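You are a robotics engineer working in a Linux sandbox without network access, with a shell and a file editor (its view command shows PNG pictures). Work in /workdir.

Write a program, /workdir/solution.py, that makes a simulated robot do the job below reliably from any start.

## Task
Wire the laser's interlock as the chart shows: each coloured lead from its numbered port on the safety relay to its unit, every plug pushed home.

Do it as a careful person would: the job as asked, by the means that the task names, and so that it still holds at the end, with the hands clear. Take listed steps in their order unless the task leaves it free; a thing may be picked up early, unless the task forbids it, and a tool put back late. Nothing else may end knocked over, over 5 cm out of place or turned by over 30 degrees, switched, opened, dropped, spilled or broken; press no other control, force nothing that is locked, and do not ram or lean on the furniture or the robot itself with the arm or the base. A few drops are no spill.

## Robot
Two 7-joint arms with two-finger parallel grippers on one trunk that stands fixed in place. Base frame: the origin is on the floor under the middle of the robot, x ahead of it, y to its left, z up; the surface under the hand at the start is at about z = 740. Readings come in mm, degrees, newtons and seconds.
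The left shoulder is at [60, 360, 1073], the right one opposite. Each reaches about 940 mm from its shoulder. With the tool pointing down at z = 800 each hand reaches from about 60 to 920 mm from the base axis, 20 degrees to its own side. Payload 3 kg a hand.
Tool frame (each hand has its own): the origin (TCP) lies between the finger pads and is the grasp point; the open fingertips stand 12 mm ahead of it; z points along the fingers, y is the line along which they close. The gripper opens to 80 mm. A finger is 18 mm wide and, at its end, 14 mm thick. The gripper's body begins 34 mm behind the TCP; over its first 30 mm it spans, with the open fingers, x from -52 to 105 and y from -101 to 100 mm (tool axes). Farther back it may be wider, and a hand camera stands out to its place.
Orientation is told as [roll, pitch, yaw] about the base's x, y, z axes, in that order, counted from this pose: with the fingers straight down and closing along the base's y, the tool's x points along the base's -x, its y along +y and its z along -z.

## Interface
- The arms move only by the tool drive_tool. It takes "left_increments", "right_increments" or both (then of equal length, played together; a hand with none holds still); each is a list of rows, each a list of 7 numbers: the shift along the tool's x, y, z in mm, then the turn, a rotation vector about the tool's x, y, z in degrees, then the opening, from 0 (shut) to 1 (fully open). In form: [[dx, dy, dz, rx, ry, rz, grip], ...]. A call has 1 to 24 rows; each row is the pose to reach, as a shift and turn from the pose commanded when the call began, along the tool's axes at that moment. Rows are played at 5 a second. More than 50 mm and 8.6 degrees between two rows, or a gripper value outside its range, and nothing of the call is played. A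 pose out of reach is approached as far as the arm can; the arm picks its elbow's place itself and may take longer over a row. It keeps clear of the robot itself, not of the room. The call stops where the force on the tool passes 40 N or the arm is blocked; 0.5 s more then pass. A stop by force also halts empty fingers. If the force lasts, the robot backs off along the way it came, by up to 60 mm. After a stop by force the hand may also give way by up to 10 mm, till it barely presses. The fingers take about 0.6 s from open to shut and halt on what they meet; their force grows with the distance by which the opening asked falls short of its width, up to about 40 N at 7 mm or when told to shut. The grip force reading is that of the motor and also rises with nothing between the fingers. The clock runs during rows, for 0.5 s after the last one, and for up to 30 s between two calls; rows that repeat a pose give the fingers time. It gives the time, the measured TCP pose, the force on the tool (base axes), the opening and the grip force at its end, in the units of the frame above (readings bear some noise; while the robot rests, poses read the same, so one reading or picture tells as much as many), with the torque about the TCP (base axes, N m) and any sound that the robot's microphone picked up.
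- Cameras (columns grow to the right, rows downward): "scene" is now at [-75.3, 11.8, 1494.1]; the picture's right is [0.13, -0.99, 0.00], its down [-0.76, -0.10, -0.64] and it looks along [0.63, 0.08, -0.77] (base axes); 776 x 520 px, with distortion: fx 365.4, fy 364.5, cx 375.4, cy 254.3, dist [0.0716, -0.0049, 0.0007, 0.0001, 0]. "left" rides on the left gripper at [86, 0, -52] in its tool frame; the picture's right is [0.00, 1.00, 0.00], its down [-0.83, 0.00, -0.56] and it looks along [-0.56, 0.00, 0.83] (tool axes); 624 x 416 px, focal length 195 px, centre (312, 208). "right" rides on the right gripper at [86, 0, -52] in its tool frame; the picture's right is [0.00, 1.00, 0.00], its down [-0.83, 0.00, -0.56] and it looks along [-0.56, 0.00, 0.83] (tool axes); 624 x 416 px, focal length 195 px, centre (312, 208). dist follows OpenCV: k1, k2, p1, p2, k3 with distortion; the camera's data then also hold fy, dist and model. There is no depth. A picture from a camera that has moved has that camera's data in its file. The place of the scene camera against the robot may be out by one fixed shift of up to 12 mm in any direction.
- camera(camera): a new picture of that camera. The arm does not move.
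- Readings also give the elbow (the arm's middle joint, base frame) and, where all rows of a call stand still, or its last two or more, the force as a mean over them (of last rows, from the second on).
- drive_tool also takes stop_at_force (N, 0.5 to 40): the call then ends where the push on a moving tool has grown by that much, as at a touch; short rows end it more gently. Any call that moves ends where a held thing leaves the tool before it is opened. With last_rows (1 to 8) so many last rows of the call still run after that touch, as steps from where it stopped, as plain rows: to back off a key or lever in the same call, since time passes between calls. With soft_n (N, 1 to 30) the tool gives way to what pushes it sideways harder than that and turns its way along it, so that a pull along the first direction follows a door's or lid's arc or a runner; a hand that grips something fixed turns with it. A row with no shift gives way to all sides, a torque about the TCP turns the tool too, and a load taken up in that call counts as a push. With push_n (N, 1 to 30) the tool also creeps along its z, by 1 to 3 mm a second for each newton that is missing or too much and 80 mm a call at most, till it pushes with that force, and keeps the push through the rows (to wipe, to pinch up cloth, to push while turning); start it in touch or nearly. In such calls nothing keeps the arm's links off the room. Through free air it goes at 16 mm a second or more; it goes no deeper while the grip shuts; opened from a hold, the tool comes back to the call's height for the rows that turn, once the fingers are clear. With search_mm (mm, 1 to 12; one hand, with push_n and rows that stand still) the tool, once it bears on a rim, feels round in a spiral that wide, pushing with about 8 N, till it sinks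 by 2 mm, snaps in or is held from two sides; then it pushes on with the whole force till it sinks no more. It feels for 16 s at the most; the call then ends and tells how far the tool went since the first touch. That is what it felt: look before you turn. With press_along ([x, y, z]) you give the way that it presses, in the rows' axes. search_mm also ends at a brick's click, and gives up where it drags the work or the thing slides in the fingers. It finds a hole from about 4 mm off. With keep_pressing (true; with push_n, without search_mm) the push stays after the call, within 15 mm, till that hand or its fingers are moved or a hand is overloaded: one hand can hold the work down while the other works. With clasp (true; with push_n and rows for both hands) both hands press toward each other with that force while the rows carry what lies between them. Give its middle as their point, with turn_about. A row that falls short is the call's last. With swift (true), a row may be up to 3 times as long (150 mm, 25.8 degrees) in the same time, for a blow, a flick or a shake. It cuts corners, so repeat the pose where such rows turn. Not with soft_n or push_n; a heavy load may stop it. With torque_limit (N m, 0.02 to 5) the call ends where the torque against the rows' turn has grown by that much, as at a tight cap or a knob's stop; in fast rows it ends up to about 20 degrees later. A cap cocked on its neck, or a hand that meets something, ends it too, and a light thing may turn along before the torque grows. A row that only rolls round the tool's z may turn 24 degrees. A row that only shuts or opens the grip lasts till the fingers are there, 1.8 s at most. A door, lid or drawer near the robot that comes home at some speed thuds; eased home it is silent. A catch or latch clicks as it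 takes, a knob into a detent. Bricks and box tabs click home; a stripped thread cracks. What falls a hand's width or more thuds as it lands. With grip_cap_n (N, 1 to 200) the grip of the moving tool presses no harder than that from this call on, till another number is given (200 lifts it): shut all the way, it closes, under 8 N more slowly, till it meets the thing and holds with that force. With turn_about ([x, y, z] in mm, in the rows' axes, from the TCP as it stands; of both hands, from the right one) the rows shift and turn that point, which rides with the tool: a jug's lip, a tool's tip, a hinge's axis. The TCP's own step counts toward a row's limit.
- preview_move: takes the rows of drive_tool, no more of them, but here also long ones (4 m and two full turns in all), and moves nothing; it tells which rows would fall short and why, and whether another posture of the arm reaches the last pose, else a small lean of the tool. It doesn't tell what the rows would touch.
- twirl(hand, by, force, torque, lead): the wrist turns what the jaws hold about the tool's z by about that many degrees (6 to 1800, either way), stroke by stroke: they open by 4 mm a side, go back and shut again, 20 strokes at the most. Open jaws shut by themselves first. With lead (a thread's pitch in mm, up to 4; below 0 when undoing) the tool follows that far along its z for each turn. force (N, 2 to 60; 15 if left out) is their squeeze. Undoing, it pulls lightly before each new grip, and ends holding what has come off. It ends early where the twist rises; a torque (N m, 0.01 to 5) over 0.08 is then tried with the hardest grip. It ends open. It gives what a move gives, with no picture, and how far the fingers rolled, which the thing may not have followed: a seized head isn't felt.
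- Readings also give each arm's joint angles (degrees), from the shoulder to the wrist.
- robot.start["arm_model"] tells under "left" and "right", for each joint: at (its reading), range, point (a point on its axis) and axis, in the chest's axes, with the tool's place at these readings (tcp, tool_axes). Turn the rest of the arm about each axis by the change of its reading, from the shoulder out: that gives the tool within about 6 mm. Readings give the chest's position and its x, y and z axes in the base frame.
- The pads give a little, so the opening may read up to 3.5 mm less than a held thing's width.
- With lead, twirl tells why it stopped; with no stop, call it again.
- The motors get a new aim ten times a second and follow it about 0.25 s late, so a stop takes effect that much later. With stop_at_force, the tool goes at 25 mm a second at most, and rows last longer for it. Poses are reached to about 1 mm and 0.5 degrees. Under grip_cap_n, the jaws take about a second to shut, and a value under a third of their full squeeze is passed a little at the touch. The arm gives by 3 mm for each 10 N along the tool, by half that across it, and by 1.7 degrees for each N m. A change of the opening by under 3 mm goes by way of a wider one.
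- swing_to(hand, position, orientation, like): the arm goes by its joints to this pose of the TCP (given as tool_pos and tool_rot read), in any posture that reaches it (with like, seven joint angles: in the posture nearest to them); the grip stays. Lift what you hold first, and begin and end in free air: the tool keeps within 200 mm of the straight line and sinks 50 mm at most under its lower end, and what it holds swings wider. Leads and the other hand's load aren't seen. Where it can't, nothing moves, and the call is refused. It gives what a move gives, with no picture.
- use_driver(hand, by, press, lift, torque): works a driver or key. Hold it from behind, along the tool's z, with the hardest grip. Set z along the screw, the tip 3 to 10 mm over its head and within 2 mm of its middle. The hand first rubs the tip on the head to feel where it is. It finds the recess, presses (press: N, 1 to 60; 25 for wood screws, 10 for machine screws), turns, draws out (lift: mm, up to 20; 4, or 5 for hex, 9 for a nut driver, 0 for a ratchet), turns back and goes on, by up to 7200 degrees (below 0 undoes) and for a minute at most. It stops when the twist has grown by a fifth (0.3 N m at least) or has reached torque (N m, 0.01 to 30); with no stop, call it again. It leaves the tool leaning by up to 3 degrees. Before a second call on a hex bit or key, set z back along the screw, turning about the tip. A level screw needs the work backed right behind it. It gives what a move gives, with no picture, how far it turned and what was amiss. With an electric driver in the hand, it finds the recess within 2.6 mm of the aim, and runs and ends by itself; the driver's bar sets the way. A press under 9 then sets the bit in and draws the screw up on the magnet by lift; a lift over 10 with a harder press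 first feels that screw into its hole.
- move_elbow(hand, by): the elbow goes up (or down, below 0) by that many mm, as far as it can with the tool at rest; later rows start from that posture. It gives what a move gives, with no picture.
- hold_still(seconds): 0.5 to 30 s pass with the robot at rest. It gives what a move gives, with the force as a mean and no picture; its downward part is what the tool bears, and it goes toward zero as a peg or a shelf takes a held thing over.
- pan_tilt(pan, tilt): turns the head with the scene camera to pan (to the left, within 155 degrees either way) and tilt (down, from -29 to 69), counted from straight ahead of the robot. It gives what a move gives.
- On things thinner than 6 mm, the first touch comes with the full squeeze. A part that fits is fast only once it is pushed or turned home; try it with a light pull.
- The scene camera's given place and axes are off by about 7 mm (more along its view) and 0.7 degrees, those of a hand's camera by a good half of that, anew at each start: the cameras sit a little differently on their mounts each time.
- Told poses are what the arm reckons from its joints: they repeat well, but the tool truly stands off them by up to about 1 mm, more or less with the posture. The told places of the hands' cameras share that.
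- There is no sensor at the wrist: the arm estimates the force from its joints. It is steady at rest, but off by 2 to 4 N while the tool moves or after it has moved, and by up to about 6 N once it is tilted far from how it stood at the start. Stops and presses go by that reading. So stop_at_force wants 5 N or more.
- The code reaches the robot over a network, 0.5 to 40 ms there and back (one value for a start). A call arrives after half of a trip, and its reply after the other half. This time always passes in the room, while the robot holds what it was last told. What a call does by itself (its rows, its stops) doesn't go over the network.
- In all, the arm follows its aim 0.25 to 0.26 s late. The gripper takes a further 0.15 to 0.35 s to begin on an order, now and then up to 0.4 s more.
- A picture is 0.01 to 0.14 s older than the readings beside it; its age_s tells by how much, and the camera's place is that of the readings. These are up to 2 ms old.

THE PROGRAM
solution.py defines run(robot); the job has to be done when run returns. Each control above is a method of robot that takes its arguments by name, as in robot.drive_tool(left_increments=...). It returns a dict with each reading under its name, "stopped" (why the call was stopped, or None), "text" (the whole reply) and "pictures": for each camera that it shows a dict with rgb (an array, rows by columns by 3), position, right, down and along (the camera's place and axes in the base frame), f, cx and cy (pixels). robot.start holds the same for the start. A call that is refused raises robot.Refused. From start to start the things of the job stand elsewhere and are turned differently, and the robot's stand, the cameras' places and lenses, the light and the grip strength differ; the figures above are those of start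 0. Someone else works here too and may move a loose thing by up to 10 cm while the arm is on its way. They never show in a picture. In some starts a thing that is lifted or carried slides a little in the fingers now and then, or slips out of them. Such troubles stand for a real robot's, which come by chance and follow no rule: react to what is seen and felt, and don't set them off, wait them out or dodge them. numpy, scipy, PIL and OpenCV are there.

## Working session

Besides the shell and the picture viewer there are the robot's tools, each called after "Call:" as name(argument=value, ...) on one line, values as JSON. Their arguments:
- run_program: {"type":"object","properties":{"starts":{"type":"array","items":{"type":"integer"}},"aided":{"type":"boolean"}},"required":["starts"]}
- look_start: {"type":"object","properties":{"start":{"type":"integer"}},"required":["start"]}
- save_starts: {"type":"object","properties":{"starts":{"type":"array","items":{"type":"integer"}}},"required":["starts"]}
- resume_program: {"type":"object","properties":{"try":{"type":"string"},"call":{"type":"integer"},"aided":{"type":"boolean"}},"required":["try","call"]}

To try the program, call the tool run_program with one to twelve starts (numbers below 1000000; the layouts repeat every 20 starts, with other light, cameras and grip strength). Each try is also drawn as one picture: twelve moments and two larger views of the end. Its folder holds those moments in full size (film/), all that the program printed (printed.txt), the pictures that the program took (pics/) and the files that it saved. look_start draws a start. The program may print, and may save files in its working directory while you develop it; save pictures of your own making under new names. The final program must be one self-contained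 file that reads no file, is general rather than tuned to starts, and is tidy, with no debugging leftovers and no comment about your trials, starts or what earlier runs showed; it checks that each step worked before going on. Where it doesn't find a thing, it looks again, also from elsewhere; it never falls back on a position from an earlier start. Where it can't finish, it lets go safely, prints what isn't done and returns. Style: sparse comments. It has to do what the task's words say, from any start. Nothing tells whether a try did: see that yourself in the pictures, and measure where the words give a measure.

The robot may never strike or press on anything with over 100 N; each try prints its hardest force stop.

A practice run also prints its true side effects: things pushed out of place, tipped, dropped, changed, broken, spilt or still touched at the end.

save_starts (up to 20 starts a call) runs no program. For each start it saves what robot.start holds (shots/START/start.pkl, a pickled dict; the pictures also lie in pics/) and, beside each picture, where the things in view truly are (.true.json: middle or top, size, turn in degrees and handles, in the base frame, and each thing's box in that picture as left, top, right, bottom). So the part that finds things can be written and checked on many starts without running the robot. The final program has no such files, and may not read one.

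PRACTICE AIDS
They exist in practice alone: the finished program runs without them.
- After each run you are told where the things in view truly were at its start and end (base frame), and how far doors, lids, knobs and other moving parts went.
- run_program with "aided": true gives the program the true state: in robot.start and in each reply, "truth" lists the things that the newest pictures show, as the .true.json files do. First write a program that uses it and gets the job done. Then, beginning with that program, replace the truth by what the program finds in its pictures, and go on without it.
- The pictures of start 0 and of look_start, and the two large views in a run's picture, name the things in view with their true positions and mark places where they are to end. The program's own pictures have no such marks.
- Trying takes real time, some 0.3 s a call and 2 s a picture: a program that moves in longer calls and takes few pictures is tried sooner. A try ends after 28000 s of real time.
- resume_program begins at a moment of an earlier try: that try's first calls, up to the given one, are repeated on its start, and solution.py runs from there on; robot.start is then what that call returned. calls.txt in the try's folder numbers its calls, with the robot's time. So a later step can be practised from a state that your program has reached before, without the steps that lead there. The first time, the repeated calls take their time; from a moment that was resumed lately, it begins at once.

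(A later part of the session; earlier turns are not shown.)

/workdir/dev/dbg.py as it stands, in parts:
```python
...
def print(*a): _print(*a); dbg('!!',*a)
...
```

```bash
cd /workdir; cat src/10_hand.py; head -5 runs/024_start103/calls.txt; wc -l runs/024_start103/calls.txt; grep -n -i "snap\|click\|sound\|thud" runs/024_start103/calls.txt | head -40
```

```text
def interpolate(start, stations, step):
    """Poses along straight lines through stations: each a place, a roll-pitch-yaw and perhaps its own step."""
    poses, (pos, angles) = [], (np.asarray(part, float) for part in start)
    for station in stations:
        goal, turn, stride = np.asarray(station[0], float), np.asarray(station[1], float), (*station, step)[2]
        count = int(max(np.linalg.norm(goal - pos) / stride, np.linalg.norm(turn - angles) / 7.0)) + 1
        for share in np.arange(1, count + 1) / count:
            poses.append((pos + share * (goal - pos), orientation(*(angles + share * (turn - angles)))))
        pos, angles = goal, turn
    return poses


class Arm:
    """Kinematics for batches of postures, to foresee which one gets through a route best."""

    def __init__(self, start, side):
        model, chest = start["arm_model"][side], np.array(start["chest axes"], float)
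        self.points = start["chest position"] + model["point"] @ chest
        self.axes = model["axis"] @ chest / np.linalg.norm(model["axis"], axis=1, keepdims=True)
        self.tcp = start["chest position"] + model["tcp"] @ chest
        self.tool = (model["tool_axes"] @ chest).T
        self.zero = np.array(model["at"], float)
        self.low, self.high = np.array(model["range"], float).T
        self.low[3] = max(self.low[3], STRAIGHT_ELBOW)
        self.seeds = np.random.default_rng(0).uniform(*USUAL_JOINTS, (48, 7))

    def chain(self, joints):
        turns = Rotation.from_rotvec((self.axes * np.radians(joints - self.zero)[..., None]).reshape(-1, 3))
        turns = turns.as_matrix().reshape(-1, 7, 3, 3)
        rot, shift, axes, points = np.tile(np.eye(3), (len(joints), 1, 1)), 0.0, [], []
        for k, point in enumerate(self.points):
            axes.append(rot @ self.axes[k])
            points.append(rot @ point + shift)
            rot = rot @ turns[:, k]
            shift = points[-1] - rot @ point
        axes, points, pos = np.stack(axes, 1), np.stack(points, 1), rot @ self.tcp + shift
        return pos, rot @ self.tool, np.dstack([np.cross(axes, pos[:, None] - points) / 1000, axes]), points[:, 3]

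    def track(self, joints, pos, rot, rounds):
        for _ in range(rounds):
            now, turned, jacobian, elbow = self.chain(joints)
            error = np.c_[(pos - now) / 1000, Rotation.from_matrix(rot @ turned.transpose(0, 2, 1)).as_rotvec()]
            weights = np.linalg.solve(jacobian.transpose(0, 2, 1) @ jacobian + 1e-4 * np.eye(6), error[..., None])
            change = np.degrees(jacobian @ weights)[..., 0]
            change /= np.maximum(abs(change).max(1, keepdims=True) / 25.0, 1.0)
            joints = np.clip(joints + change, self.low, self.high)
        return joints, np.linalg.norm(error * [1000, 1000, 1000, 200, 200, 200], axis=1), elbow

    def strain(self, joints, poses):
        """For each posture, how badly the arm would fare along the poses; inf where it would fall short."""
        room, cramp, jump, miss, travel = 99.0, 0.0, 0.0, 0.0, 0.0
        for pos, rot in poses:
            after, error, elbow = self.track(joints, pos, rot, 3)
            room = np.minimum(room, np.minimum(after - self.low, self.high - after).min(1))
            inward = 260 - elbow[:, 1] * np.sign(self.points[0, 1])
            cramp, miss = np.maximum(cramp, np.maximum(BENCH + 260 - elbow[:, 2], inward)), np.maximum(miss, error)
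            jump, travel = np.maximum(jump, abs(after - joints).max(1)), travel + abs(after - joints).sum(1)
            joints = after
        cost = (np.maximum(24 - room, 0) / 8) ** 2 + (cramp / 50) ** 2
        cost += (np.maximum(jump - 15, 0) / 12) ** 2 + travel / len(poses) / 15
        return np.where((miss < 4) & (room > 3), cost, np.inf)

    def best_posture(self, stations):
        joints, error, _ = self.track(self.seeds, np.asarray(stations[0][0], float), orientation(*stations[0][1]), 22)
        if error.min() > 2:
            return np.inf, None
        joints = joints[error < 2]
        cost = self.strain(joints, interpolate(stations[0], stations, 50.0)) + np.sum(abs(joints[:, :3]) > 100, 1)
        return cost.min(), joints[cost.argmin()]

    def stretch(self, pos, angles):
        """How far the wrist would be from the shoulder."""
        axis = orientation(*angles)[:, 2]
        line = pos - 207.0 * axis - self.points[0]
        along = line @ axis
        return np.hypot(along, np.linalg.norm(line - along * axis) - 88.0)


class Hand:
    def __init__(self, robot, side):
        self.robot, self.side = robot, side
        self.arm = Arm(robot.start, side)
        self.rest = (np.array([400.0, 600.0 if side == "left" else -600.0, BENCH + 310]), DOWNWARD)
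        self.mount = np.zeros(6)
        self.opening, self.wanted_gap = 80.0, PLUG_GAP
        self.snapped = False
        self.read(robot.start)

    def read(self, reply):
        self.reply = reply
        self.snapped |= "snap" in reply.get("text", "")
        self.angles = np.array(reply[self.side + "_tool_rot"], float)
        self.pos = np.array(reply[self.side + "_tool_pos"], float)
        self.rot = orientation(*self.angles)
        self.gap = reply[self.side + "_finger_gap"]
        self.joints = np.array(reply[self.side + "_joint angles"], float)

    def play(self, poses, **options):
        """Plays up to 24 poses and returns why they were stopped, or None."""
        rows = [[*((pos - self.pos) @ self.rot), *Rotation.from_matrix(self.rot.T @ rot).as_rotvec(degrees=True),
                 self.opening / 80.0] for pos, rot in poses]
        try:
            self.read(self.robot.drive_tool(**{self.side + "_increments": np.array(rows).tolist()}, **options))
        except self.robot.Refused as refusal:
            raise Trouble(f"a move of the {self.side} hand was refused: {refusal}") from None
        return self.reply["stopped"]

    def miss(self, pos, rot):
        return max(np.linalg.norm(self.pos - pos), 140 * Rotation.from_matrix(self.rot.T @ rot).magnitude())

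    def trace(self, poses):
        for first in range(0, len(poses), 24):
            part = poses[first:first + 24]
            stopped = self.play(part)
            if not stopped and 5 < self.miss(*part[-1]) < 20:
                self.settle()
                stopped = self.play(part[-1:])
            if stopped or self.miss(*part[-1]) > 6:
                raise Trouble(f"the {self.side} hand did not get through: {stopped or 'it fell short'}")

    def follow(self, stations, step=40.0):
        self.trace(interpolate((self.pos, self.angles), stations, step))

    def move(self, pos, angles=None, step=40.0):
        self.follow([(pos, self.angles if angles is None else angles)], step)

    def glide(self, pos, rows):
        """Moves with a soft start and stop, so that a hanging lead does not swing."""
        legs = int(np.linalg.norm(pos - self.pos) / rows / 24.0) + 1
        time = np.arange(1, rows + 1) / rows
        shares = time ** 3 * (10 - 15 * time + 6 * time ** 2)
        for start, end in itertools.pairwise(np.linspace(self.pos, pos, legs + 1)):
            self.trace([(start + share * (end - start), self.rot) for share in shares])

    def feel(self, pos, angles, step, force):
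        """Moves gently toward a pose; tells whether it met something."""
        return bool(self.play(interpolate((self.pos, self.angles), [(pos, angles)], step)[:24], stop_at_force=force))

    def set_fingers(self, opening):
        self.opening = opening
        self.play([(self.pos, self.rot)] * 4)

    def grasp(self, gap):
        """Shuts the fingers on something that should keep them so far apart; tells whether it does."""
        self.wanted_gap = gap
        self.set_fingers(0.0)
        return self.holds()

    def holds(self):
        return self.opening == 0 and abs(self.gap - self.wanted_gap) < 2.3

    def press(self, force, **options):
        self.play([(self.pos, self.rot)] * 7, push_n=force, press_along=self.rot[0].tolist(), **options)

    def settle(self):
        self.read(self.robot.hold_still(seconds=0.5))

    def look(self):
        self.settle()
        picture = self.robot.camera(camera=self.side)["pictures"][self.side]
        return View(picture, self.mount, self.pos + self.rot @ [12.0, 0.0, 15.0])

    def reaches(self, stations, spare=0):
        return all(self.arm.stretch(np.asarray(pos, float), angles) < FULL_STRETCH - spare for pos, angles in stations)

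    def within_reach(self, stations):
        """The stations, shifted toward the hand's own side as far as it takes."""
        for shift in np.arange(0, 500, 20) * np.sign(self.rest[0][1]):
            moved = [(np.asarray(pos, float) + [0, shift, 0], angles) for pos, angles in stations]
            if self.reaches(moved, 20):
                return moved
        return stations

    def begin(self, stations):
        """Goes to the first station, in free air, with a posture that suits the stations after it."""
        kept = self.arm.strain(self.joints[None], interpolate((self.pos, self.angles), stations, 50.0))[0]
        cost, joints = self.arm.best_posture(stations) if kept > 2.5 else (np.inf, None)
        if cost < kept - 1.0:
            clear = np.array([min(self.pos[0], stations[0][0][0]), self.pos[1], max(self.pos[2], stations[0][0][2])])
            if self.pos[0] - clear[0] > 30:
                self.move(clear)
            with contextlib.suppress(self.robot.Refused):
                self.read(self.robot.swing_to(hand=self.side, position=list(map(float, stations[0][0])),
                                              orientation=list(map(float, stations[0][1])), like=joints.tolist()))
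        if np.linalg.norm(self.pos - stations[0][0]) > 3 or abs(self.angles - stations[0][1]).max() > 2:
            self.move(*stations[0], step=44.0)

    def rise(self):
        if self.pos[2] < SAFE_HEIGHT - 10:
            self.play(interpolate((self.pos, self.angles), [([*self.pos[:2], SAFE_HEIGHT], self.angles)], 40.0))
        if self.pos[2] < SAFE_HEIGHT - 70:
            raise Trouble(f"the {self.side} hand could not be raised")

    def withdraw(self, length):
        """Backs off along the fingers, so that they carry no cable up."""
        self.move(self.pos - length * self.rot[:, 2], step=25.0)

    def park(self):
        self.rise()
        self.begin([self.rest])
1 2.4 s drive_tool
2 5.3 s drive_tool
3 5.3 s camera
4 8.3 s swing_to
5 9.7 s drive_tool
490 runs/024_start103/calls.txt
```

View /workdir/runs/024_start103/film.png

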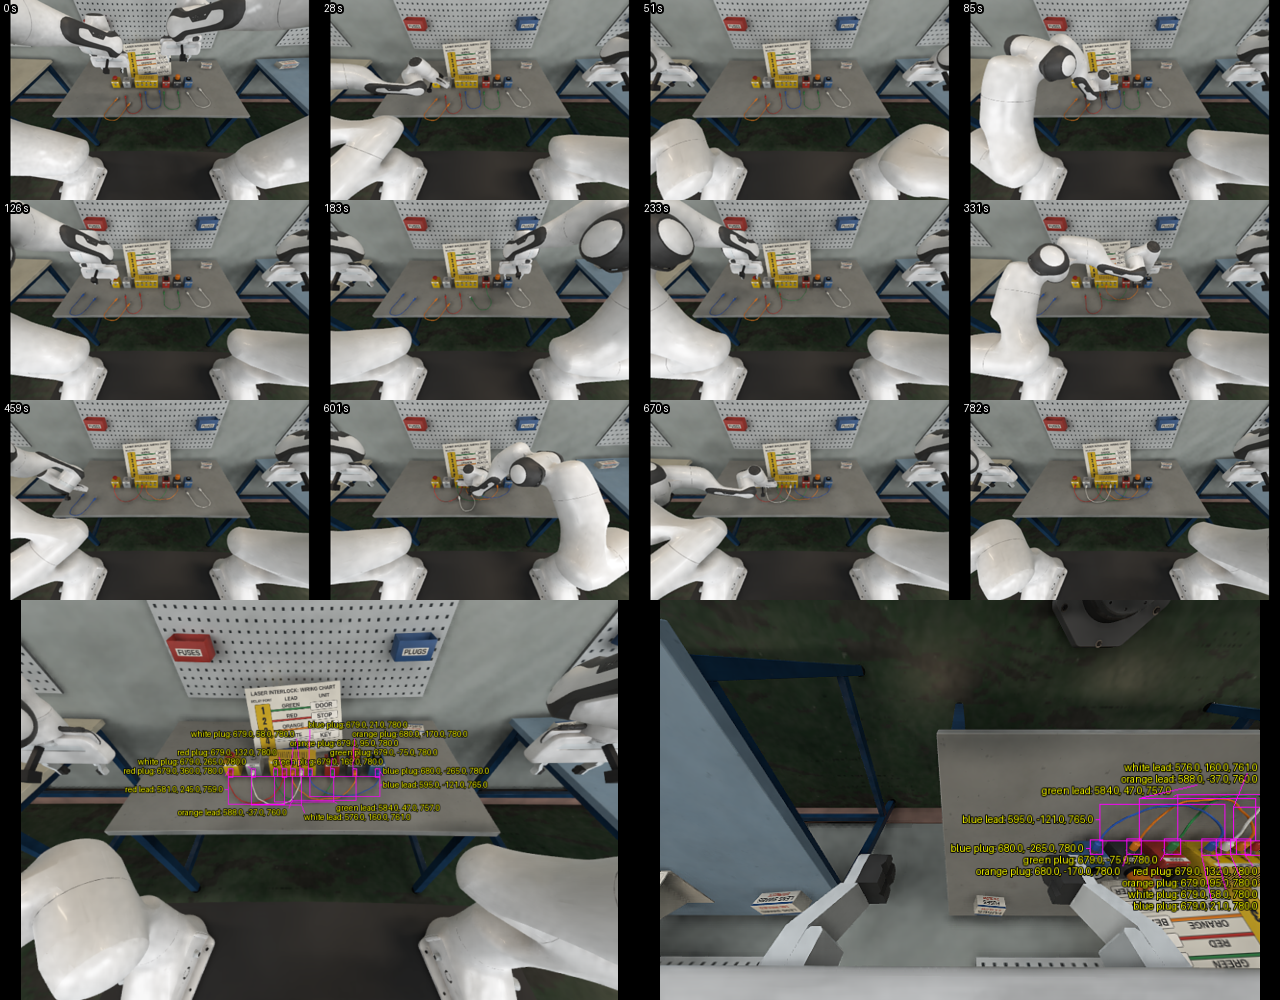

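```bash
cd /workdir; python3 - <<'E'
import re
L=[l.split() for l in open('runs/024_start103/calls.txt')]
run=[];out=[]
for l in L:
    if l[3]=='drive_tool': run.append(l)
    else:
        if len(run)>=6: out.append((run[0][0],run[0][1],run[-1][0],run[-1][1],len(run)))
        run=[]
for o in out: print(o)
E
ls runs/024_start103/pics | grep png | tr '\n' ' '; cat runs/024_start103/pics/$(ls runs/024_start103/pics | grep json | sed -n 20p)
```

```text
('63', '85.4', '75', '113.2', 13)
('94', '136.8', '100', '152.9', 7)
('103', '154.7', '110', '168.1', 8)
('137', '204.8', '144', '217.9', 8)
('165', '248.9', '171', '267.0', 7)
('174', '268.9', '181', '281.6', 8)
('208', '319.9', '216', '335.4', 9)
('234', '356.9', '240', '373.5', 7)
('243', '375.3', '251', '389.2', 9)
('275', '419.6', '283', '434.6', 9)
('302', '461.8', '309', '485.6', 8)
('312', '487.4', '319', '500.3', 8)
('346', '535.4', '354', '549.7', 9)
('373', '571.0', '379', '590.6', 7)
('382', '592.4', '390', '608.0', 9)
('416', '641.8', '433', '701.7', 18)
('467', '744.5', '475', '759.6', 9)
000_left.png 000_right.png 000_scene.png 004_scene.png 009_left.png 015_left.png 019_left.png 022_left.png 026_left.png 033_right.png 037_right.png 040_right.png 044_right.png 052_left.png 057_left.png 062_right.png 070_left.png 073_left.png 076_left.png 096_left.png 101_right.png 108_left.png 112_left.png 115_left.png 126_left.png 140_left.png 144_right.png 152_right.png 155_right.png 159_right.png 165_right.png 179_right.png 183_left.png 190_left.png 193_left.png 197_left.png 207_left.png 220_left.png 224_right.png 231_left.png 234_left.png 237_left.png 244_left.png 256_left.png 260_right.png 266_left.png 269_left.png 272_left.png 282_left.png 294_left.png 298_right.png 303_left.png 306_left.png 309_left.png 316_left.png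 328_left.png 332_right.png 338_left.png 341_left.png 345_left.png 356_left.png 368_left.png 372_right.png 379_right.png 382_right.png 385_right.png 391_right.png 403_right.png 407_left.png 413_right.png 416_right.png 419_right.png 429_right.png 441_right.png 445_left.png 451_left.png 454_left.png 457_left.png 465_left.png 486_left.png 492_left.png 497_left.png 501_right.png 506_left.png 509_left.png 512_left.png 519_left.png 530_left.png 535_left.png 541_right.png {"position": [519.1, 338.3, 1012.9], "right": [-0.0036, 1.0, -0.006], "down": [0.9264, 0.0055, 0.3765], "along": [0.3765, -0.0042, -0.9264], "f": 194.8, "cx": 312.0, "cy": 208.0, "age_s": 0.033}
```

```bash
cd /workdir; sed -n 408,450p runs/024_start103/calls.txt; python3 - <<'E'
from PIL import Image
n=['454_left','457_left','465_left','486_left','492_left','509_left']
ims=[Image.open(f'runs/024_start103/pics/{k}.png') for k in n]
W,H=ims[0].size
m=Image.new('RGB',(W*2,H*3))
for i,im in enumerate(ims): m.paste(im,((i%2)*W,(i//2)*H))
m.save('/tmp/m103.png')
E
```

```text
408 631.4 s camera
409 632.4 s drive_tool
410 634.1 s drive_tool
411 635.8 s drive_tool
412 637.1 s drive_tool
413 640.0 s drive_tool
414 641.0 s hold_still
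415 641.0 s camera
416 641.8 s drive_tool
417 644.1 s drive_tool
418 661.3 s drive_tool
419 663.2 s drive_tool
420 665.1 s drive_tool
421 666.4 s drive_tool
422 667.1 s drive_tool
423 670.1 s drive_tool
424 687.2 s drive_tool
425 689.1 s drive_tool
426 691.0 s drive_tool
427 692.6 s drive_tool
428 693.3 s drive_tool
429 695.0 s drive_tool
430 696.7 s drive_tool
431 698.4 s drive_tool
432 700.2 s drive_tool
433 701.7 s drive_tool
434 702.7 s hold_still
435 702.7 s camera
436 703.7 s drive_tool
437 705.6 s drive_tool
438 707.9 s drive_tool
439 708.9 s hold_still
440 708.9 s camera
441 710.7 s drive_tool
442 713.6 s drive_tool
443 715.4 s drive_tool
444 716.4 s hold_still
445 716.4 s camera
446 719.6 s drive_tool
447 721.5 s drive_tool
448 722.5 s hold_still
449 722.5 s camera
450 726.7 s drive_tool
```

View /tmp/m103.png

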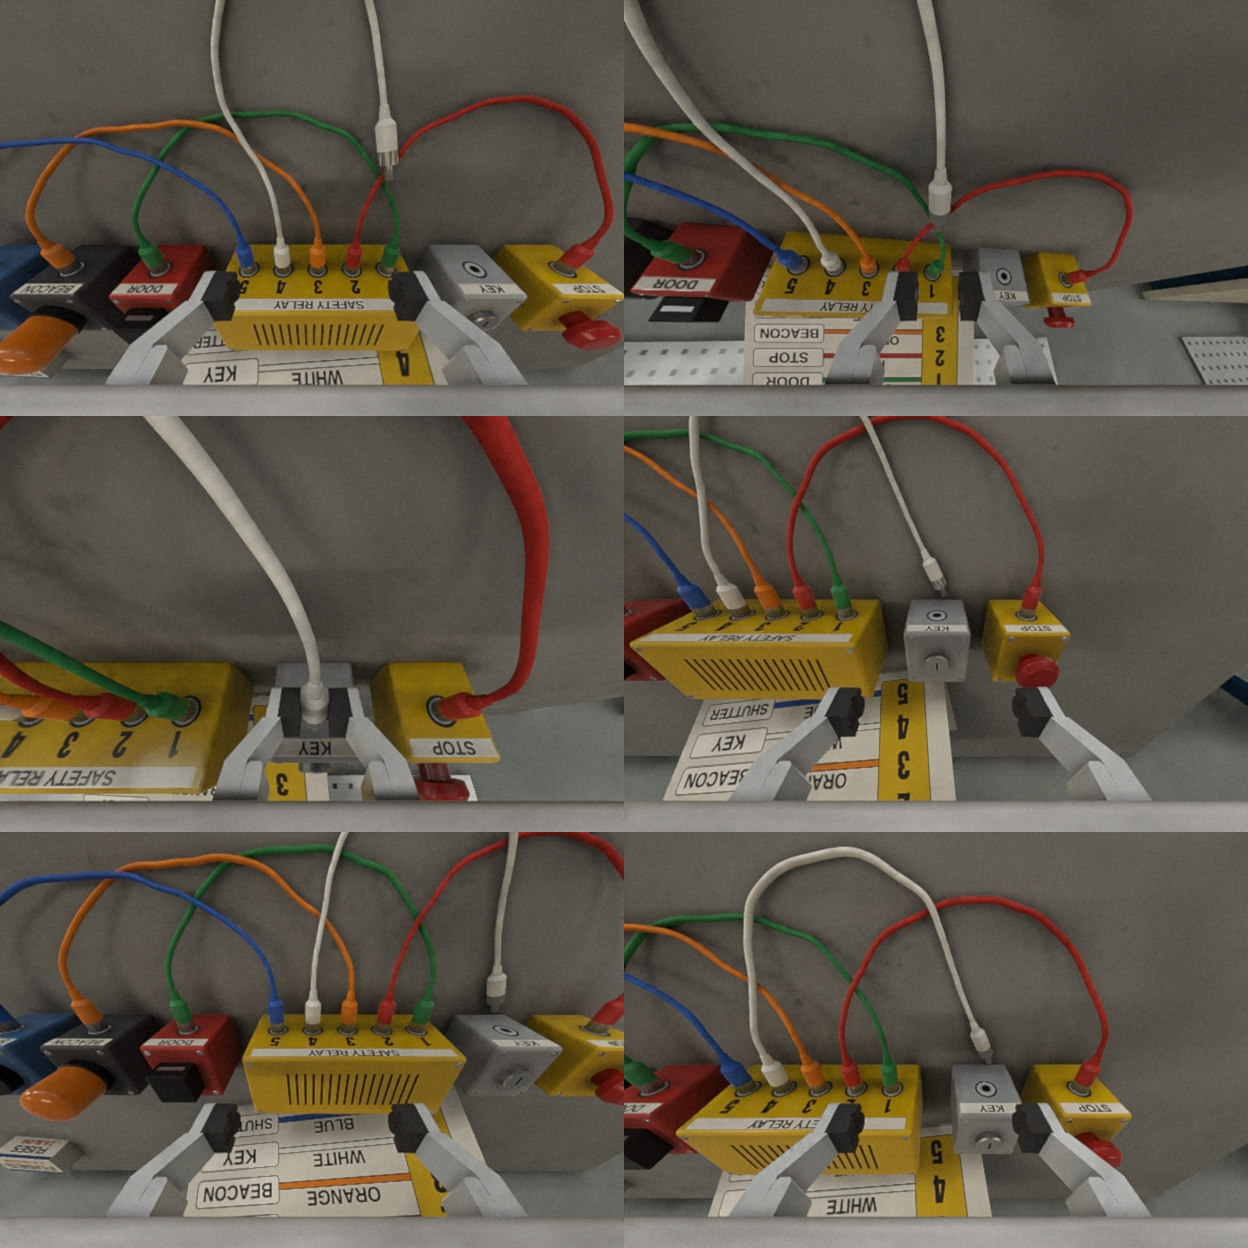

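```bash
cd /workdir; python3 - <<'E'
from PIL import Image
import json
n=['465_left','519_left','429_right','391_right']
ims=[Image.open(f'runs/024_start103/pics/{k}.png').crop((252,230,372,340)).resize((600,550),Image.LANCZOS) for k in n]
m=Image.new('RGB',(1200,1100))
for i,im in enumerate(ims): m.paste(im,((i%2)*600,(i//2)*550))
m.save('/tmp/m103b.png')
for k in n+['457_left','454_left','451_left']: print(k,json.load(open(f'runs/024_start103/pics/{k}.json')))
E
cat src/00_head.py; cat src/30_leads.py
```

```text
465_left {'position': [540.0, 264.1, 799.7], 'right': [-0.0021, 1.0, 0.001], 'down': [0.5144, 0.0002, 0.8575], 'along': [0.8575, 0.0023, -0.5144], 'f': 194.8, 'cx': 312.0, 'cy': 208.0, 'age_s': 0.038}
519_left {'position': [540.0, 265.0, 800.5], 'right': [-0.0008, 1.0, -0.0023], 'down': [0.514, 0.0024, 0.8578], 'along': [0.8578, -0.0005, -0.514], 'f': 194.8, 'cx': 312.0, 'cy': 208.0, 'age_s': 0.042}
429_right {'position': [541.5, 57.9, 799.8], 'right': [-0.0005, 1.0, 0.0023], 'down': [0.5101, -0.0017, 0.8601], 'along': [0.8601, 0.0016, -0.5101], 'f': 194.8, 'cx': 312.0, 'cy': 208.0, 'age_s': 0.035}
391_right {'position': [540.7, -264.3, 799.7], 'right': [-0.0028, 1.0, -0.0002], 'down': [0.5129, 0.0016, 0.8584], 'along': [0.8584, 0.0022, -0.5129], 'f': 194.8, 'cx': 312.0, 'cy': 208.0, 'age_s': 0.049}
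457_left {'position': [457.8, 122.5, 836.0], 'right': [-0.2166, 0.9762, -0.0033], 'down': [0.5013, 0.1141, 0.8578], 'along': [0.8378, 0.1841, -0.5141], 'f': 194.8, 'cx': 312.0, 'cy': 208.0, 'age_s': 0.03}
454_left {'position': [525.0, 90.0, 916.5], 'right': [-0.0015, 1.0, 0.0001], 'down': [0.8264, 0.0013, 0.563], 'along': [0.563, 0.001, -0.8264], 'f': 194.8, 'cx': 312.0, 'cy': 208.0, 'age_s': 0.045}
451_left {'position': [525.0, 180.5, 917.0], 'right': [-0.0015, 1.0, -0.0001], 'down': [0.8264, 0.0013, 0.5631], 'along': [0.5631, 0.0008, -0.8264], 'f': 194.8, 'cx': 312.0, 'cy': 208.0, 'age_s': 0.029}
"""Wires the laser's interlock: reads the chart, finds sockets and plugs, seats each plug."""
import contextlib
import functools
import itertools
from collections import Counter, namedtuple

import cv2
import numpy as np
from scipy import ndimage
from scipy.optimize import least_squares
from scipy.spatial import KDTree
from scipy.spatial.transform import Rotation

# The parts, in mm. A plug's steps are (from, to, radius), counted from its tip; hues are (middle, spread, strength).
COLOURS = ("red", "orange", "green", "blue", "white")
HUES = {"red": (-5, 19, 1.1), "orange": (28, 14, 1.3), "green": (143, 32, 0.55), "blue": (224, 25, 1.0)}
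BENCH = 740.0
SOCKET_HEIGHT, PORT_PITCH, LABEL_HEIGHT = 40.0, 37.0, 24.0
ROW_PITCH, LABEL_SCALE = 0.245, 0.013
BODY_RADIUS, GRIP_BACK = 7.3, 33.5
PLUG_STEPS = ((24.2, 42.5, BODY_RADIUS), (42.0, 44.5, 6.3), (44.0, 46.5, 5.1), (46.0, 60.0, 3.7))
SEATED_DEPTH, COLLAR_SHOWN = 12.0, 11.0
DOUBTFUL, PROUD = 1.5, 2.6
LOOP_DEPTH = 190.0

# The robot.
UP = np.array([0.0, 0.0, 1.0])
TOOL_DOWN = np.diag([-1.0, 1.0, -1.0])
USUAL_JOINTS = ((-70, -30, -80, 60, -90, 20, -150), (90, 60, 80, 150, 90, 130, 70))
STRAIGHT_ELBOW, FULL_STRETCH = 27.0, 708.0
HAND_OUTLINE = np.array([(ahead, side * left) for side in (1, -1) for ahead, left in
                         ((33, 0), (33, 30), (15, 66), (-3, 103), (-36, 103), (-70, 103), (-120, 20))])
GRIP_PITCH, GRIP_HEIGHT = -25.0, 9.0
DOWNWARD, LEVEL = (0.0, 0.0, 0.0), (0.0, GRIP_PITCH, 0.0)
PLUG_GAP, CABLE_GAP = 13.7, 4.2
SAFE_HEIGHT = BENCH + 210

# Where the hands look from, relative to the relay and the row of boxes.
CALIBRATION = ((-200, 0, 260, (0, 0, 0)), (-110, 0, 180, (0, 0, 0)), (-80, -70, 120, (0, -25, 35)),
               (-70, 0, 130, (0, -45, 0)), (-80, 70, 120, (0, -25, -35)))
CHART_STATIONS = ((-10, -40, 350, -38), (-35, -40, 290, -45), (10, 70, 400, -30), (10, -150, 400, -30))
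SURVEYS = ((290, 105, 205, 12), (230, 60, 260, 8), (400, 140, 200, 12))
CELL, GLINT_WEIGHT = 1.5, 0.35

# Moves and their costs. A depth is a distance from the boxes' face toward the robot.
HOIST_HEIGHT = 445.0
LANDINGS = (50, 85)
LANDING_OFFSETS = {100: 0.0, 80: 0.4, 120: 0.4, 140: 0.8, 60: 1.5, 40: 5.0, 20: 12.0}
PARK, UNDER, COVER, FINISH, DETOUR = 6.0, 8.0, 1.5, 40.0, 15.0
CABLE = "cable"
MOST_STEPS = 36


class Trouble(Exception):
    pass


def orientation(roll, pitch, yaw):
    return Rotation.from_euler("xyz", [roll, pitch, yaw], degrees=True).as_matrix() @ TOOL_DOWN


def heading(yaw, rise=0.0):
    yaw, rise = np.radians([yaw, rise])
    return np.array([np.cos(yaw) * np.cos(rise), np.sin(yaw) * np.cos(rise), np.sin(rise)])


def along_and_across(offsets, yaw):
    return offsets[..., :2] @ heading(yaw)[:2], offsets[..., :2] @ heading(yaw + 90)[:2]


def wrap(angle):
    return (angle + 180.0) % 360.0 - 180.0


def grid(origin, across, down, columns, rows):
    return (np.asarray(origin, float) + np.arange(columns)[None, :, None] * np.asarray(across, float)
            + np.arange(rows)[:, None, None] * np.asarray(down, float))


def chroma(rgb):
    """Strength and hue of the colours in a white-balanced picture."""
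    red, green, blue = cv2.split(rgb)
    return cv2.cartToPolar(red - (green + blue) / 2, (green - blue) * 0.866, angleInDegrees=True)


class View:
    """A hand camera's picture; `mount` corrects its told place (mm) and axes (degrees)."""

    def __init__(self, picture, mount, fingertip):
        self.fingertip = fingertip
        self.rgb = picture["rgb"].astype(np.float32)
        self.grey = self.rgb.mean(2)
        self.f = picture["f"]
        self.centre = np.array([picture["cx"], picture["cy"]]) - 0.5
        self.told_place = np.array(picture["position"], float)
        u, _, vt = np.linalg.svd([picture["right"], picture["down"], picture["along"]])
        self.told_axes = u @ vt
        self.correct(mount)

    def correct(self, mount):
        self.place = self.told_place + mount[:3] @ self.told_axes
        self.axes = Rotation.from_rotvec(mount[3:], degrees=True).as_matrix() @ self.told_axes

    def project(self, points):
        seen = (points - self.place) @ self.axes.T
        return self.centre + self.f * seen[..., :2] / np.maximum(seen[..., 2:], 1e-3)

    def sample(self, image, points):
        uv = np.clip(self.project(points), -9999, 9999).astype(np.float32)
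        return cv2.remap(image, uv[..., 0], uv[..., 1], cv2.INTER_LINEAR)

    def rays(self):
        v, u = np.indices(self.grey.shape)
        rays = np.dstack([(u - self.centre[0]) / self.f, (v - self.centre[1]) / self.f, np.ones(u.shape)]) @ self.axes
        return (rays / np.linalg.norm(rays, axis=2, keepdims=True)).astype(np.float32)


def ramp(value, low, high):
    return np.clip((value - low) / (high - low), 0.0, 1.0)


def disc(radius):
    return np.hypot(*np.mgrid[-int(radius):int(radius) + 1, -int(radius):int(radius) + 1]) <= radius


def without_specks(mask, least):
    labels, _ = ndimage.label(mask, np.ones((3, 3)))
    return mask & (np.bincount(labels.ravel())[labels] >= least)


def traces(tint, least):
    """The patches of a tint that are large enough, and strong somewhere."""
    return without_specks(ndimage.binary_propagation(tint > 0.75, np.ones((3, 3)), tint > 0.4), least)


class LeadView:
    """A view sorted into the leads' colours; `open` leaves out the fingers and the boxes."""

    def __init__(self, view, panel):
        self.view, self.place, self.rays = view, view.place, view.rays()
        on_bench = self.place + self.rays * (BENCH - self.place[2]) / np.minimum(self.rays[..., 2:], -1e-3)
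        x, y = on_bench[..., 0], on_bench[..., 1]
        at_face = self.place[1] + self.rays[..., 1] * (panel.face - self.place[0]) / np.maximum(self.rays[..., 0], 1e-3)
        boxes = (x > panel.face - 1) & (panel.covers(y) | panel.covers(at_face) | (x > panel.face + 70))
        fingers = view.project(view.fingertip)[1] - 3
        self.open = ~boxes & (np.indices(x.shape)[0] < fingers)
        bench = self.open & (x > panel.face - 230) & (x < panel.face) & (abs(y - self.place[1]) < 300)
        if bench.sum() < 2000:
            bench = self.open
        level = np.median(view.rgb[bench & (view.grey > 0.55 * np.percentile(view.grey[bench], 80))], 0)
        rgb = cv2.GaussianBlur(view.rgb / level, (0, 0), 0.5)
        strength, hue = chroma(rgb)
        coarse = np.where(self.open, rgb.mean(2), 1.0)[4::8, 4::8]
        light = cv2.resize(np.clip(ndimage.median_filter(coarse, 9), 0.85, 1.5), x.shape[::-1]).astype(np.float32)
        self.tints = {name: ramp(strength / light, 0.12 * full, 0.6 * full) * (abs(wrap(hue - middle)) < spread)
                      for name, (middle, spread, full) in HUES.items()}
        pale = rgb.min(2) / light * (strength < 0.35 * light)
        peak = ndimage.maximum_filter(cv2.GaussianBlur(pale, (0, 0), 1.5), 21)
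        self.tints["white"] = ramp(pale, 1.12, np.maximum(0.4 + 0.62 * peak, 1.4))
        self.shade = rgb.mean(2)

    def sample(self, image, points):
        return self.view.sample((image * self.open).astype(np.float32), points)


def plug_outline(place, rays, pose):
    """How far rays pass outside a plug's coloured part, and how far behind its tip; pose is x, y, z, yaw, rise."""
    axis = -heading(pose[3], pose[4])
    offset = place - pose[:3] + GRIP_BACK * axis
    ray_along, start = rays @ axis, offset @ axis
    flat, aside = rays - ray_along[:, None] * axis, offset - start * axis
    sine = np.linalg.norm(flat, axis=1) + 1e-9
    reach = -(flat @ aside) / sine ** 2
    miss = np.linalg.norm(aside + reach[:, None] * flat, axis=1)
    station, slope = start + reach * ray_along, ray_along / sine
    outside = np.full(len(rays), 99.0)
    for first, last, radius in PLUG_STEPS:
        beyond = abs(station - np.clip(station, first, last))
        edge = np.maximum(miss - radius, (beyond - abs(slope) * np.sqrt(np.maximum(radius ** 2 - miss ** 2, 0))) * sine)
        outside = np.minimum(outside, np.where(beyond > 0, edge, miss - radius))
    entry = station - slope * np.sqrt(np.maximum(BODY_RADIUS ** 2 - miss ** 2, 0))
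    return np.maximum(outside, (PLUG_STEPS[0][0] - entry) * sine), station


def fit_plug(views, colour, pose, free, blurs=(2.5, 1.2)):
    """Adjusts the `free` entries of a plug's pose to the views; also gives the match, 1 at best."""
    pose = np.array(pose, float)
    for blur in blurs:
        patches, covered, whole = [], 0, 1
        for lead in views:
            u, v = lead.view.project(pose[:3])
            half = 55 * lead.view.f / max((pose[:3] - lead.place) @ lead.view.axes[2], 30.0)
            skip = int(half / 70) + 1
            box = tuple(slice(max(int(middle - half), 0), max(int(middle + half), 0), skip) for middle in (v, u))
            rays, own = lead.rays[box].reshape(-1, 3), lead.tints[colour][box].ravel()
            hidden = sum(lead.tints[other][box].ravel() for other in HUES if other != colour) > 0.5
            outside, station = plug_outline(lead.place, rays, pose)
            weight = np.where((station < 23) & (colour == "white"), GLINT_WEIGHT, 1.0)
            near = (outside < 2 + 2 * blur) & (station < 56) & lead.open[box].ravel()
            keep = near & ~hidden
            covered, whole = covered + np.sum(near & hidden & (outside < 0)), whole + np.sum(near & (outside < 0))
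            patches.append((lead.place, rays[keep], own[keep], weight[keep]))
        seen, weight = (np.concatenate([patch[k] for patch in patches]) for k in (2, 3))
        if seen.sum() < 25:
            return pose, 0.0
        start, scale = pose[free], np.array([1, 1, 1, 4, 4.0])[free]

        def drawn(change):
            pose[free] = start + (change - 1) * scale
            outlines = np.concatenate([plug_outline(place, rays, pose)[0] for place, rays, *_ in patches])
            return 0.5 - 0.5 * np.tanh(outlines / blur)

        fit = least_squares(lambda change: np.r_[weight * (drawn(change) - seen), (change - 1) * 0.05],
                            np.ones(len(free)), diff_step=1e-2, xtol=1e-3, ftol=1e-4, max_nfev=25)
        model = drawn(fit.x)
    if min(model.std(), seen.std()) < 0.05:
        return pose, 0.0
    spread = np.cov(model, seen, aweights=weight ** 2)
    return pose, float(spread[0, 1] / np.sqrt(spread[0, 0] * spread[1, 1])) - 0.4 * covered / whole


def standing_proud(view, socket, guess):
    """How far a plug stands out of its socket beyond home, from the edge between its body and its collar."""
    proud = guess + np.arange(-6, 6, 0.1)
    around = np.arctan2(*(view.place - socket)[1:]) + np.radians(np.arange(-24, 25, 8))
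    skin = socket + BODY_RADIUS * np.c_[0 * around, np.sin(around), np.cos(around)]
    colours = view.sample(view.rgb, skin - (COLLAR_SHOWN + proud)[:, None, None] * heading(0)).mean(1)
    slope = np.linalg.norm(ndimage.gaussian_filter1d(colours, 8, axis=0, order=1), axis=1)
    return proud[20 + slope[20:-20].argmax()]


def settled(pose):
    """A fitted pose made to rest on the bench: exactly flat where it is nearly so."""
    raised = max(pose[2] - BENCH - BODY_RADIUS, 0)
    rise = max(pose[4], -3 * raised - 3)
    flat = raised < 2.6 and abs(rise) < 5.5
    return np.array([*pose[:2], BENCH + BODY_RADIUS + (0 if flat else raised), pose[3], 0 if flat else rise])


@functools.cache
def plug_templates():
    """A plug's outline from above for every ten degrees of yaw."""
    rays = grid([18 * CELL, 18 * CELL, -1e4], [0, -CELL, 0], [-CELL, 0, 0], 37, 37).reshape(-1, 3) / 1e4
    rays /= np.linalg.norm(rays, axis=1, keepdims=True)
    outlines = (plug_outline(1e4 * UP, rays, np.array([0, 0, 0, yaw, 0]))[0] for yaw in range(0, 360, 10))
    return [(0.5 - 0.5 * np.tanh(outline / 1.5)).reshape(37, 37).astype(np.float32) for outline in outlines]


def doubt(lead, colour, pose):
    """What speaks against a fitted plug: no cable behind it, its colour ahead of it, or its body out of view."""
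    ahead, fan = heading(pose[3]), [heading(pose[3] + turn) for turn in range(-52, 53, 4)]
    arcs = pose[:3] - 24 * ahead - np.array([15, 22, 29])[:, None, None] * fan
    cable = sum(lead.sample(tint, arcs) * (1 if name == colour else 0.5) for name, tint in lead.tints.items())
    collar = lead.sample(lead.tints[colour], grid(pose[:3] + 14 * ahead, ahead, UP, 8, 1))
    in_view = lead.sample(lead.open, grid(pose[:3] - 12 * ahead, 3 * ahead, UP, 8, 1))
    return 0.2 * (1 - np.minimum(cable, 1).max(1).mean()) + 0.12 * collar.min() + 0.5 * (1 - in_view.mean())


def find_plugs(lead, colour, cells, allowed):
    """Plugs of a colour that lie on the bench, as (pose, match)."""
    cells = cells + 5 * UP
    tint = lead.sample(lead.tints[colour], cells)
    thick = cv2.GaussianBlur(cv2.filter2D(tint, -1, disc(6.2 / CELL) / disc(6.2 / CELL).sum()), (0, 0), 1.0)
    peaks = np.argwhere((thick == ndimage.maximum_filter(thick, int(20 / CELL))) & (thick > 0.55) & allowed)
    found = []
    for i, j in sorted(peaks, key=lambda p: -thick[tuple(p)])[:6]:
        patch = np.pad(tint, 23)[i:i + 47, j:j + 47]
        scores = np.array([cv2.matchTemplate(patch, template, cv2.TM_CCOEFF_NORMED) for template in plug_templates()])
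        score = scores.max((1, 2))
        turns = [k for k in np.argsort(-score) if score[k] >= max(score[k - 1], score[k - 35], 0.75 * score.max())]
        fits = []
        for k in turns[:2]:
            place = cells[i, j, :2] - CELL * (np.array(np.unravel_index(scores[k].argmax(), scores[k].shape)) - 5)
            pose, match = fit_plug([lead], colour, [*place, BENCH + BODY_RADIUS, 10 * k, 0], [0, 1, 3])
            fits.append((np.r_[pose[:3], wrap(pose[3]), 0], match - doubt(lead, colour, pose)))
        found.append(max(fits, key=lambda fit: fit[1]))
    least = 0.64 if colour == "white" else 0.7  # a white plug's shaded side looks like the bench
    return [(pose, match) for pose, match in found if match > least]


def metal_points(pose):
    """Points on the outline of a plug's pin and collar, seen from above."""
    ahead, left = heading(pose[3]), heading(pose[3] + 90)
    return np.array([pose[:3] + (GRIP_BACK - back) * ahead + side * (4 if back < 12 else BODY_RADIUS) * left
                     for back in range(0, 25, 3) for side in (-1, 0, 1)])


def clutter(views, pose, others):
    """Places (x, y) round a plug where a finger would meet something else."""
    cells = grid([pose[0] + 45, pose[1] + 45, 0], [0, -1, 0], [-1, 0, 0], 91, 91)
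    heights = BENCH + np.array([3.0, 8.0, 14.0, 22.0] if len(views) > 1 else [3.0])
    taken = np.ones((len(heights), 91, 91), bool)
    for lead in views:
        anything = sum(lead.tints.values())
        for k, height in enumerate(heights):
            rays = (cells + height * UP - lead.place).reshape(-1, 3)
            outside, _ = plug_outline(lead.place, rays / np.linalg.norm(rays, axis=1, keepdims=True), pose)
            taken[k] &= (lead.sample(anything, cells + height * UP) > 0.5) & (outside.reshape(91, 91) > 2.5)
    points = cells[without_specks(taken.any(0), 14)]
    ahead, aside = along_and_across(points - pose[:3], pose[3])
    own = (abs(aside) < 11) & (ahead > 5)
    return np.vstack([points[~own]] + [metal_points(other) for other in others])[:, :2]


def crossings(masks):
    """Where one lead's mask breaks off at another and goes on beyond it, as (lower, upper, cell)."""
    for lower, mask in masks.items():
        pieces = ndimage.value_indices(ndimage.label(mask, np.ones((3, 3)))[0], ignore_value=0).values()
        for one, other in itertools.combinations([np.transpose(piece) for piece in pieces], 2):
            apart, nearest = KDTree(one).query(other)
            gap = np.rint(np.linspace(one[nearest[apart.argmin()]], other[apart.argmin()], 21)).astype(int)
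            if apart.min() * CELL < 65:
                yield from ((lower, upper, tuple(gap[10])) for upper in masks
                            if upper != lower and masks[upper][tuple(gap.T)].mean() > 0.2)


class Layout:
    """The bench from above: where each lead and its loose plugs lie."""

    def __init__(self, views, panel, seated):
        self.views, self.panel = views, panel
        self.cells = grid([panel.face + 70, panel.middle + 800, BENCH + 3], [0, -CELL, 0], [-CELL, 0, 0], 1060, 270)
        seen = np.array([lead.sample(lead.open, self.cells) > 0.99 for lead in views])
        apart = np.array([np.linalg.norm(self.cells - lead.place, axis=2) for lead in views])
        self.nearest = np.where(seen, apart, 9999).argmin(0)
        self.zones = [ndimage.maximum_filter(self.nearest == k, 41) for k in range(len(views))]

        shade = np.choose(self.nearest, [lead.sample(lead.shade, self.cells) for lead in views])
        lit = ndimage.binary_opening(ndimage.binary_closing(shade > 0.55, disc(4)), disc(8))
        self.bench = without_specks(ndimage.binary_fill_holes(lit), 5000)
        self.edge_room = ndimage.distance_transform_edt(self.bench | (self.cells[..., 0] > panel.face - 60)) * CELL
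        self.plugs = {colour: self.loose_plugs(colour, ends) if len(ends) < 2 else []
                      for colour, ends in seated.items()}
        shiny = self.edge_room < 3
        for pose in sum(self.plugs.values(), []):
            shiny[self.index(metal_points(pose))] = True
        around = ndimage.distance_transform_edt(~self.bench) * CELL < 45
        masks = [{colour: traces(lead.sample(tint, self.cells) * around, 12) for colour, tint in lead.tints.items()}
                 for lead in views]
        for lead, own in zip(views, masks):
            solid = ndimage.binary_opening(own["white"], np.ones((2, 2))) & ~ndimage.binary_dilation(shiny, disc(4))
            own["white"] = traces(lead.sample(lead.tints["white"], self.cells) * solid, 20)
        inland = self.edge_room > 10
        self.cables = {colour: without_specks(np.choose(self.nearest, [own[colour] for own in masks]) & inland, 30)
                       for colour in COLOURS}
        self.crossings = [(lower, upper, self.cells[cell]) for k, own in enumerate(masks)
                          for lower, upper, cell in crossings(own) if self.zones[k][cell]]

    def loose_plugs(self, colour, ends):
        """Plugs on the bench, surest first, other than those that are in the sockets `ends`."""
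        found, plugs = [], []
        y = self.cells[..., 1]
        near_boxes = (self.edge_room > 0) & (y > self.panel.right - 60) & (y < self.panel.left + 60)
        for lead, zone in zip(self.views, self.zones):
            area = (self.bench | near_boxes) & zone
            for end in ends:
                ray = self.panel.home(end) - [5, 0, 0] - lead.place
                behind = lead.place + ray * (BENCH + 5 - lead.place[2]) / ray[2]
                area &= np.linalg.norm(self.cells - behind, axis=2) > 26
            found += find_plugs(lead, colour, self.cells, area)
        for pose, _ in sorted(found, key=lambda fit: -fit[1]):
            if all(np.linalg.norm(pose[:2] - other[:2]) > 13 for other in plugs):
                plugs.append(pose)
        return plugs[:2 - len(ends)]

    def pinches(self, colour, room):
        """The few best places where a cable runs straight and free, as (pose, cost)."""
        cable, found = self.cells[self.cables[colour]], []
        for point in cable[::30]:
            near = cable[np.linalg.norm(cable - point, axis=1) < 14]
            middle = near.mean(0)
            (width, length), axes = np.linalg.eigh((near - middle)[:, :2].T @ (near - middle)[:, :2] / len(near))
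            free = min(self.at(room, middle), self.at(self.edge_room, middle) + 10)
            if width < 4.5 and length > 45 and free > 22:
                yaw = wrap(2 * np.degrees(np.arctan2(axes[1, 1], axes[0, 1]))) / 2
                from_plugs = min([np.linalg.norm(pose[:3] - middle) for pose in self.plugs[colour]] + [140])
                found.append((np.r_[middle, yaw, 0], max(35 - free, 0) / 2 + (140 - from_plugs) / 20))
        return sorted(found, key=lambda pinch: pinch[1])[:8]

    def index(self, points):
        steps = np.rint((self.cells[0, 0, :2] - np.asarray(points)[..., :2]) / CELL).astype(int)
        return tuple(np.moveaxis(np.clip(steps, 0, np.array(self.cells.shape[:2]) - 1), -1, 0))

    def at(self, image, points):
        return image[self.index(points)]

    def others(self, pose):
        return [other for other in sum(self.plugs.values(), []) if 12 < np.linalg.norm(other[:2] - pose[:2]) < 90]

    def room(self, colours):
        """For each cell, the distance to the nearest lead of these colours."""
        taken = np.any([self.cables[colour] for colour in colours] + [np.zeros_like(self.bench)], 0)
        return ndimage.distance_transform_edt(~taken) * CELL if taken.any() else np.full(taken.shape, 999.0)
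```

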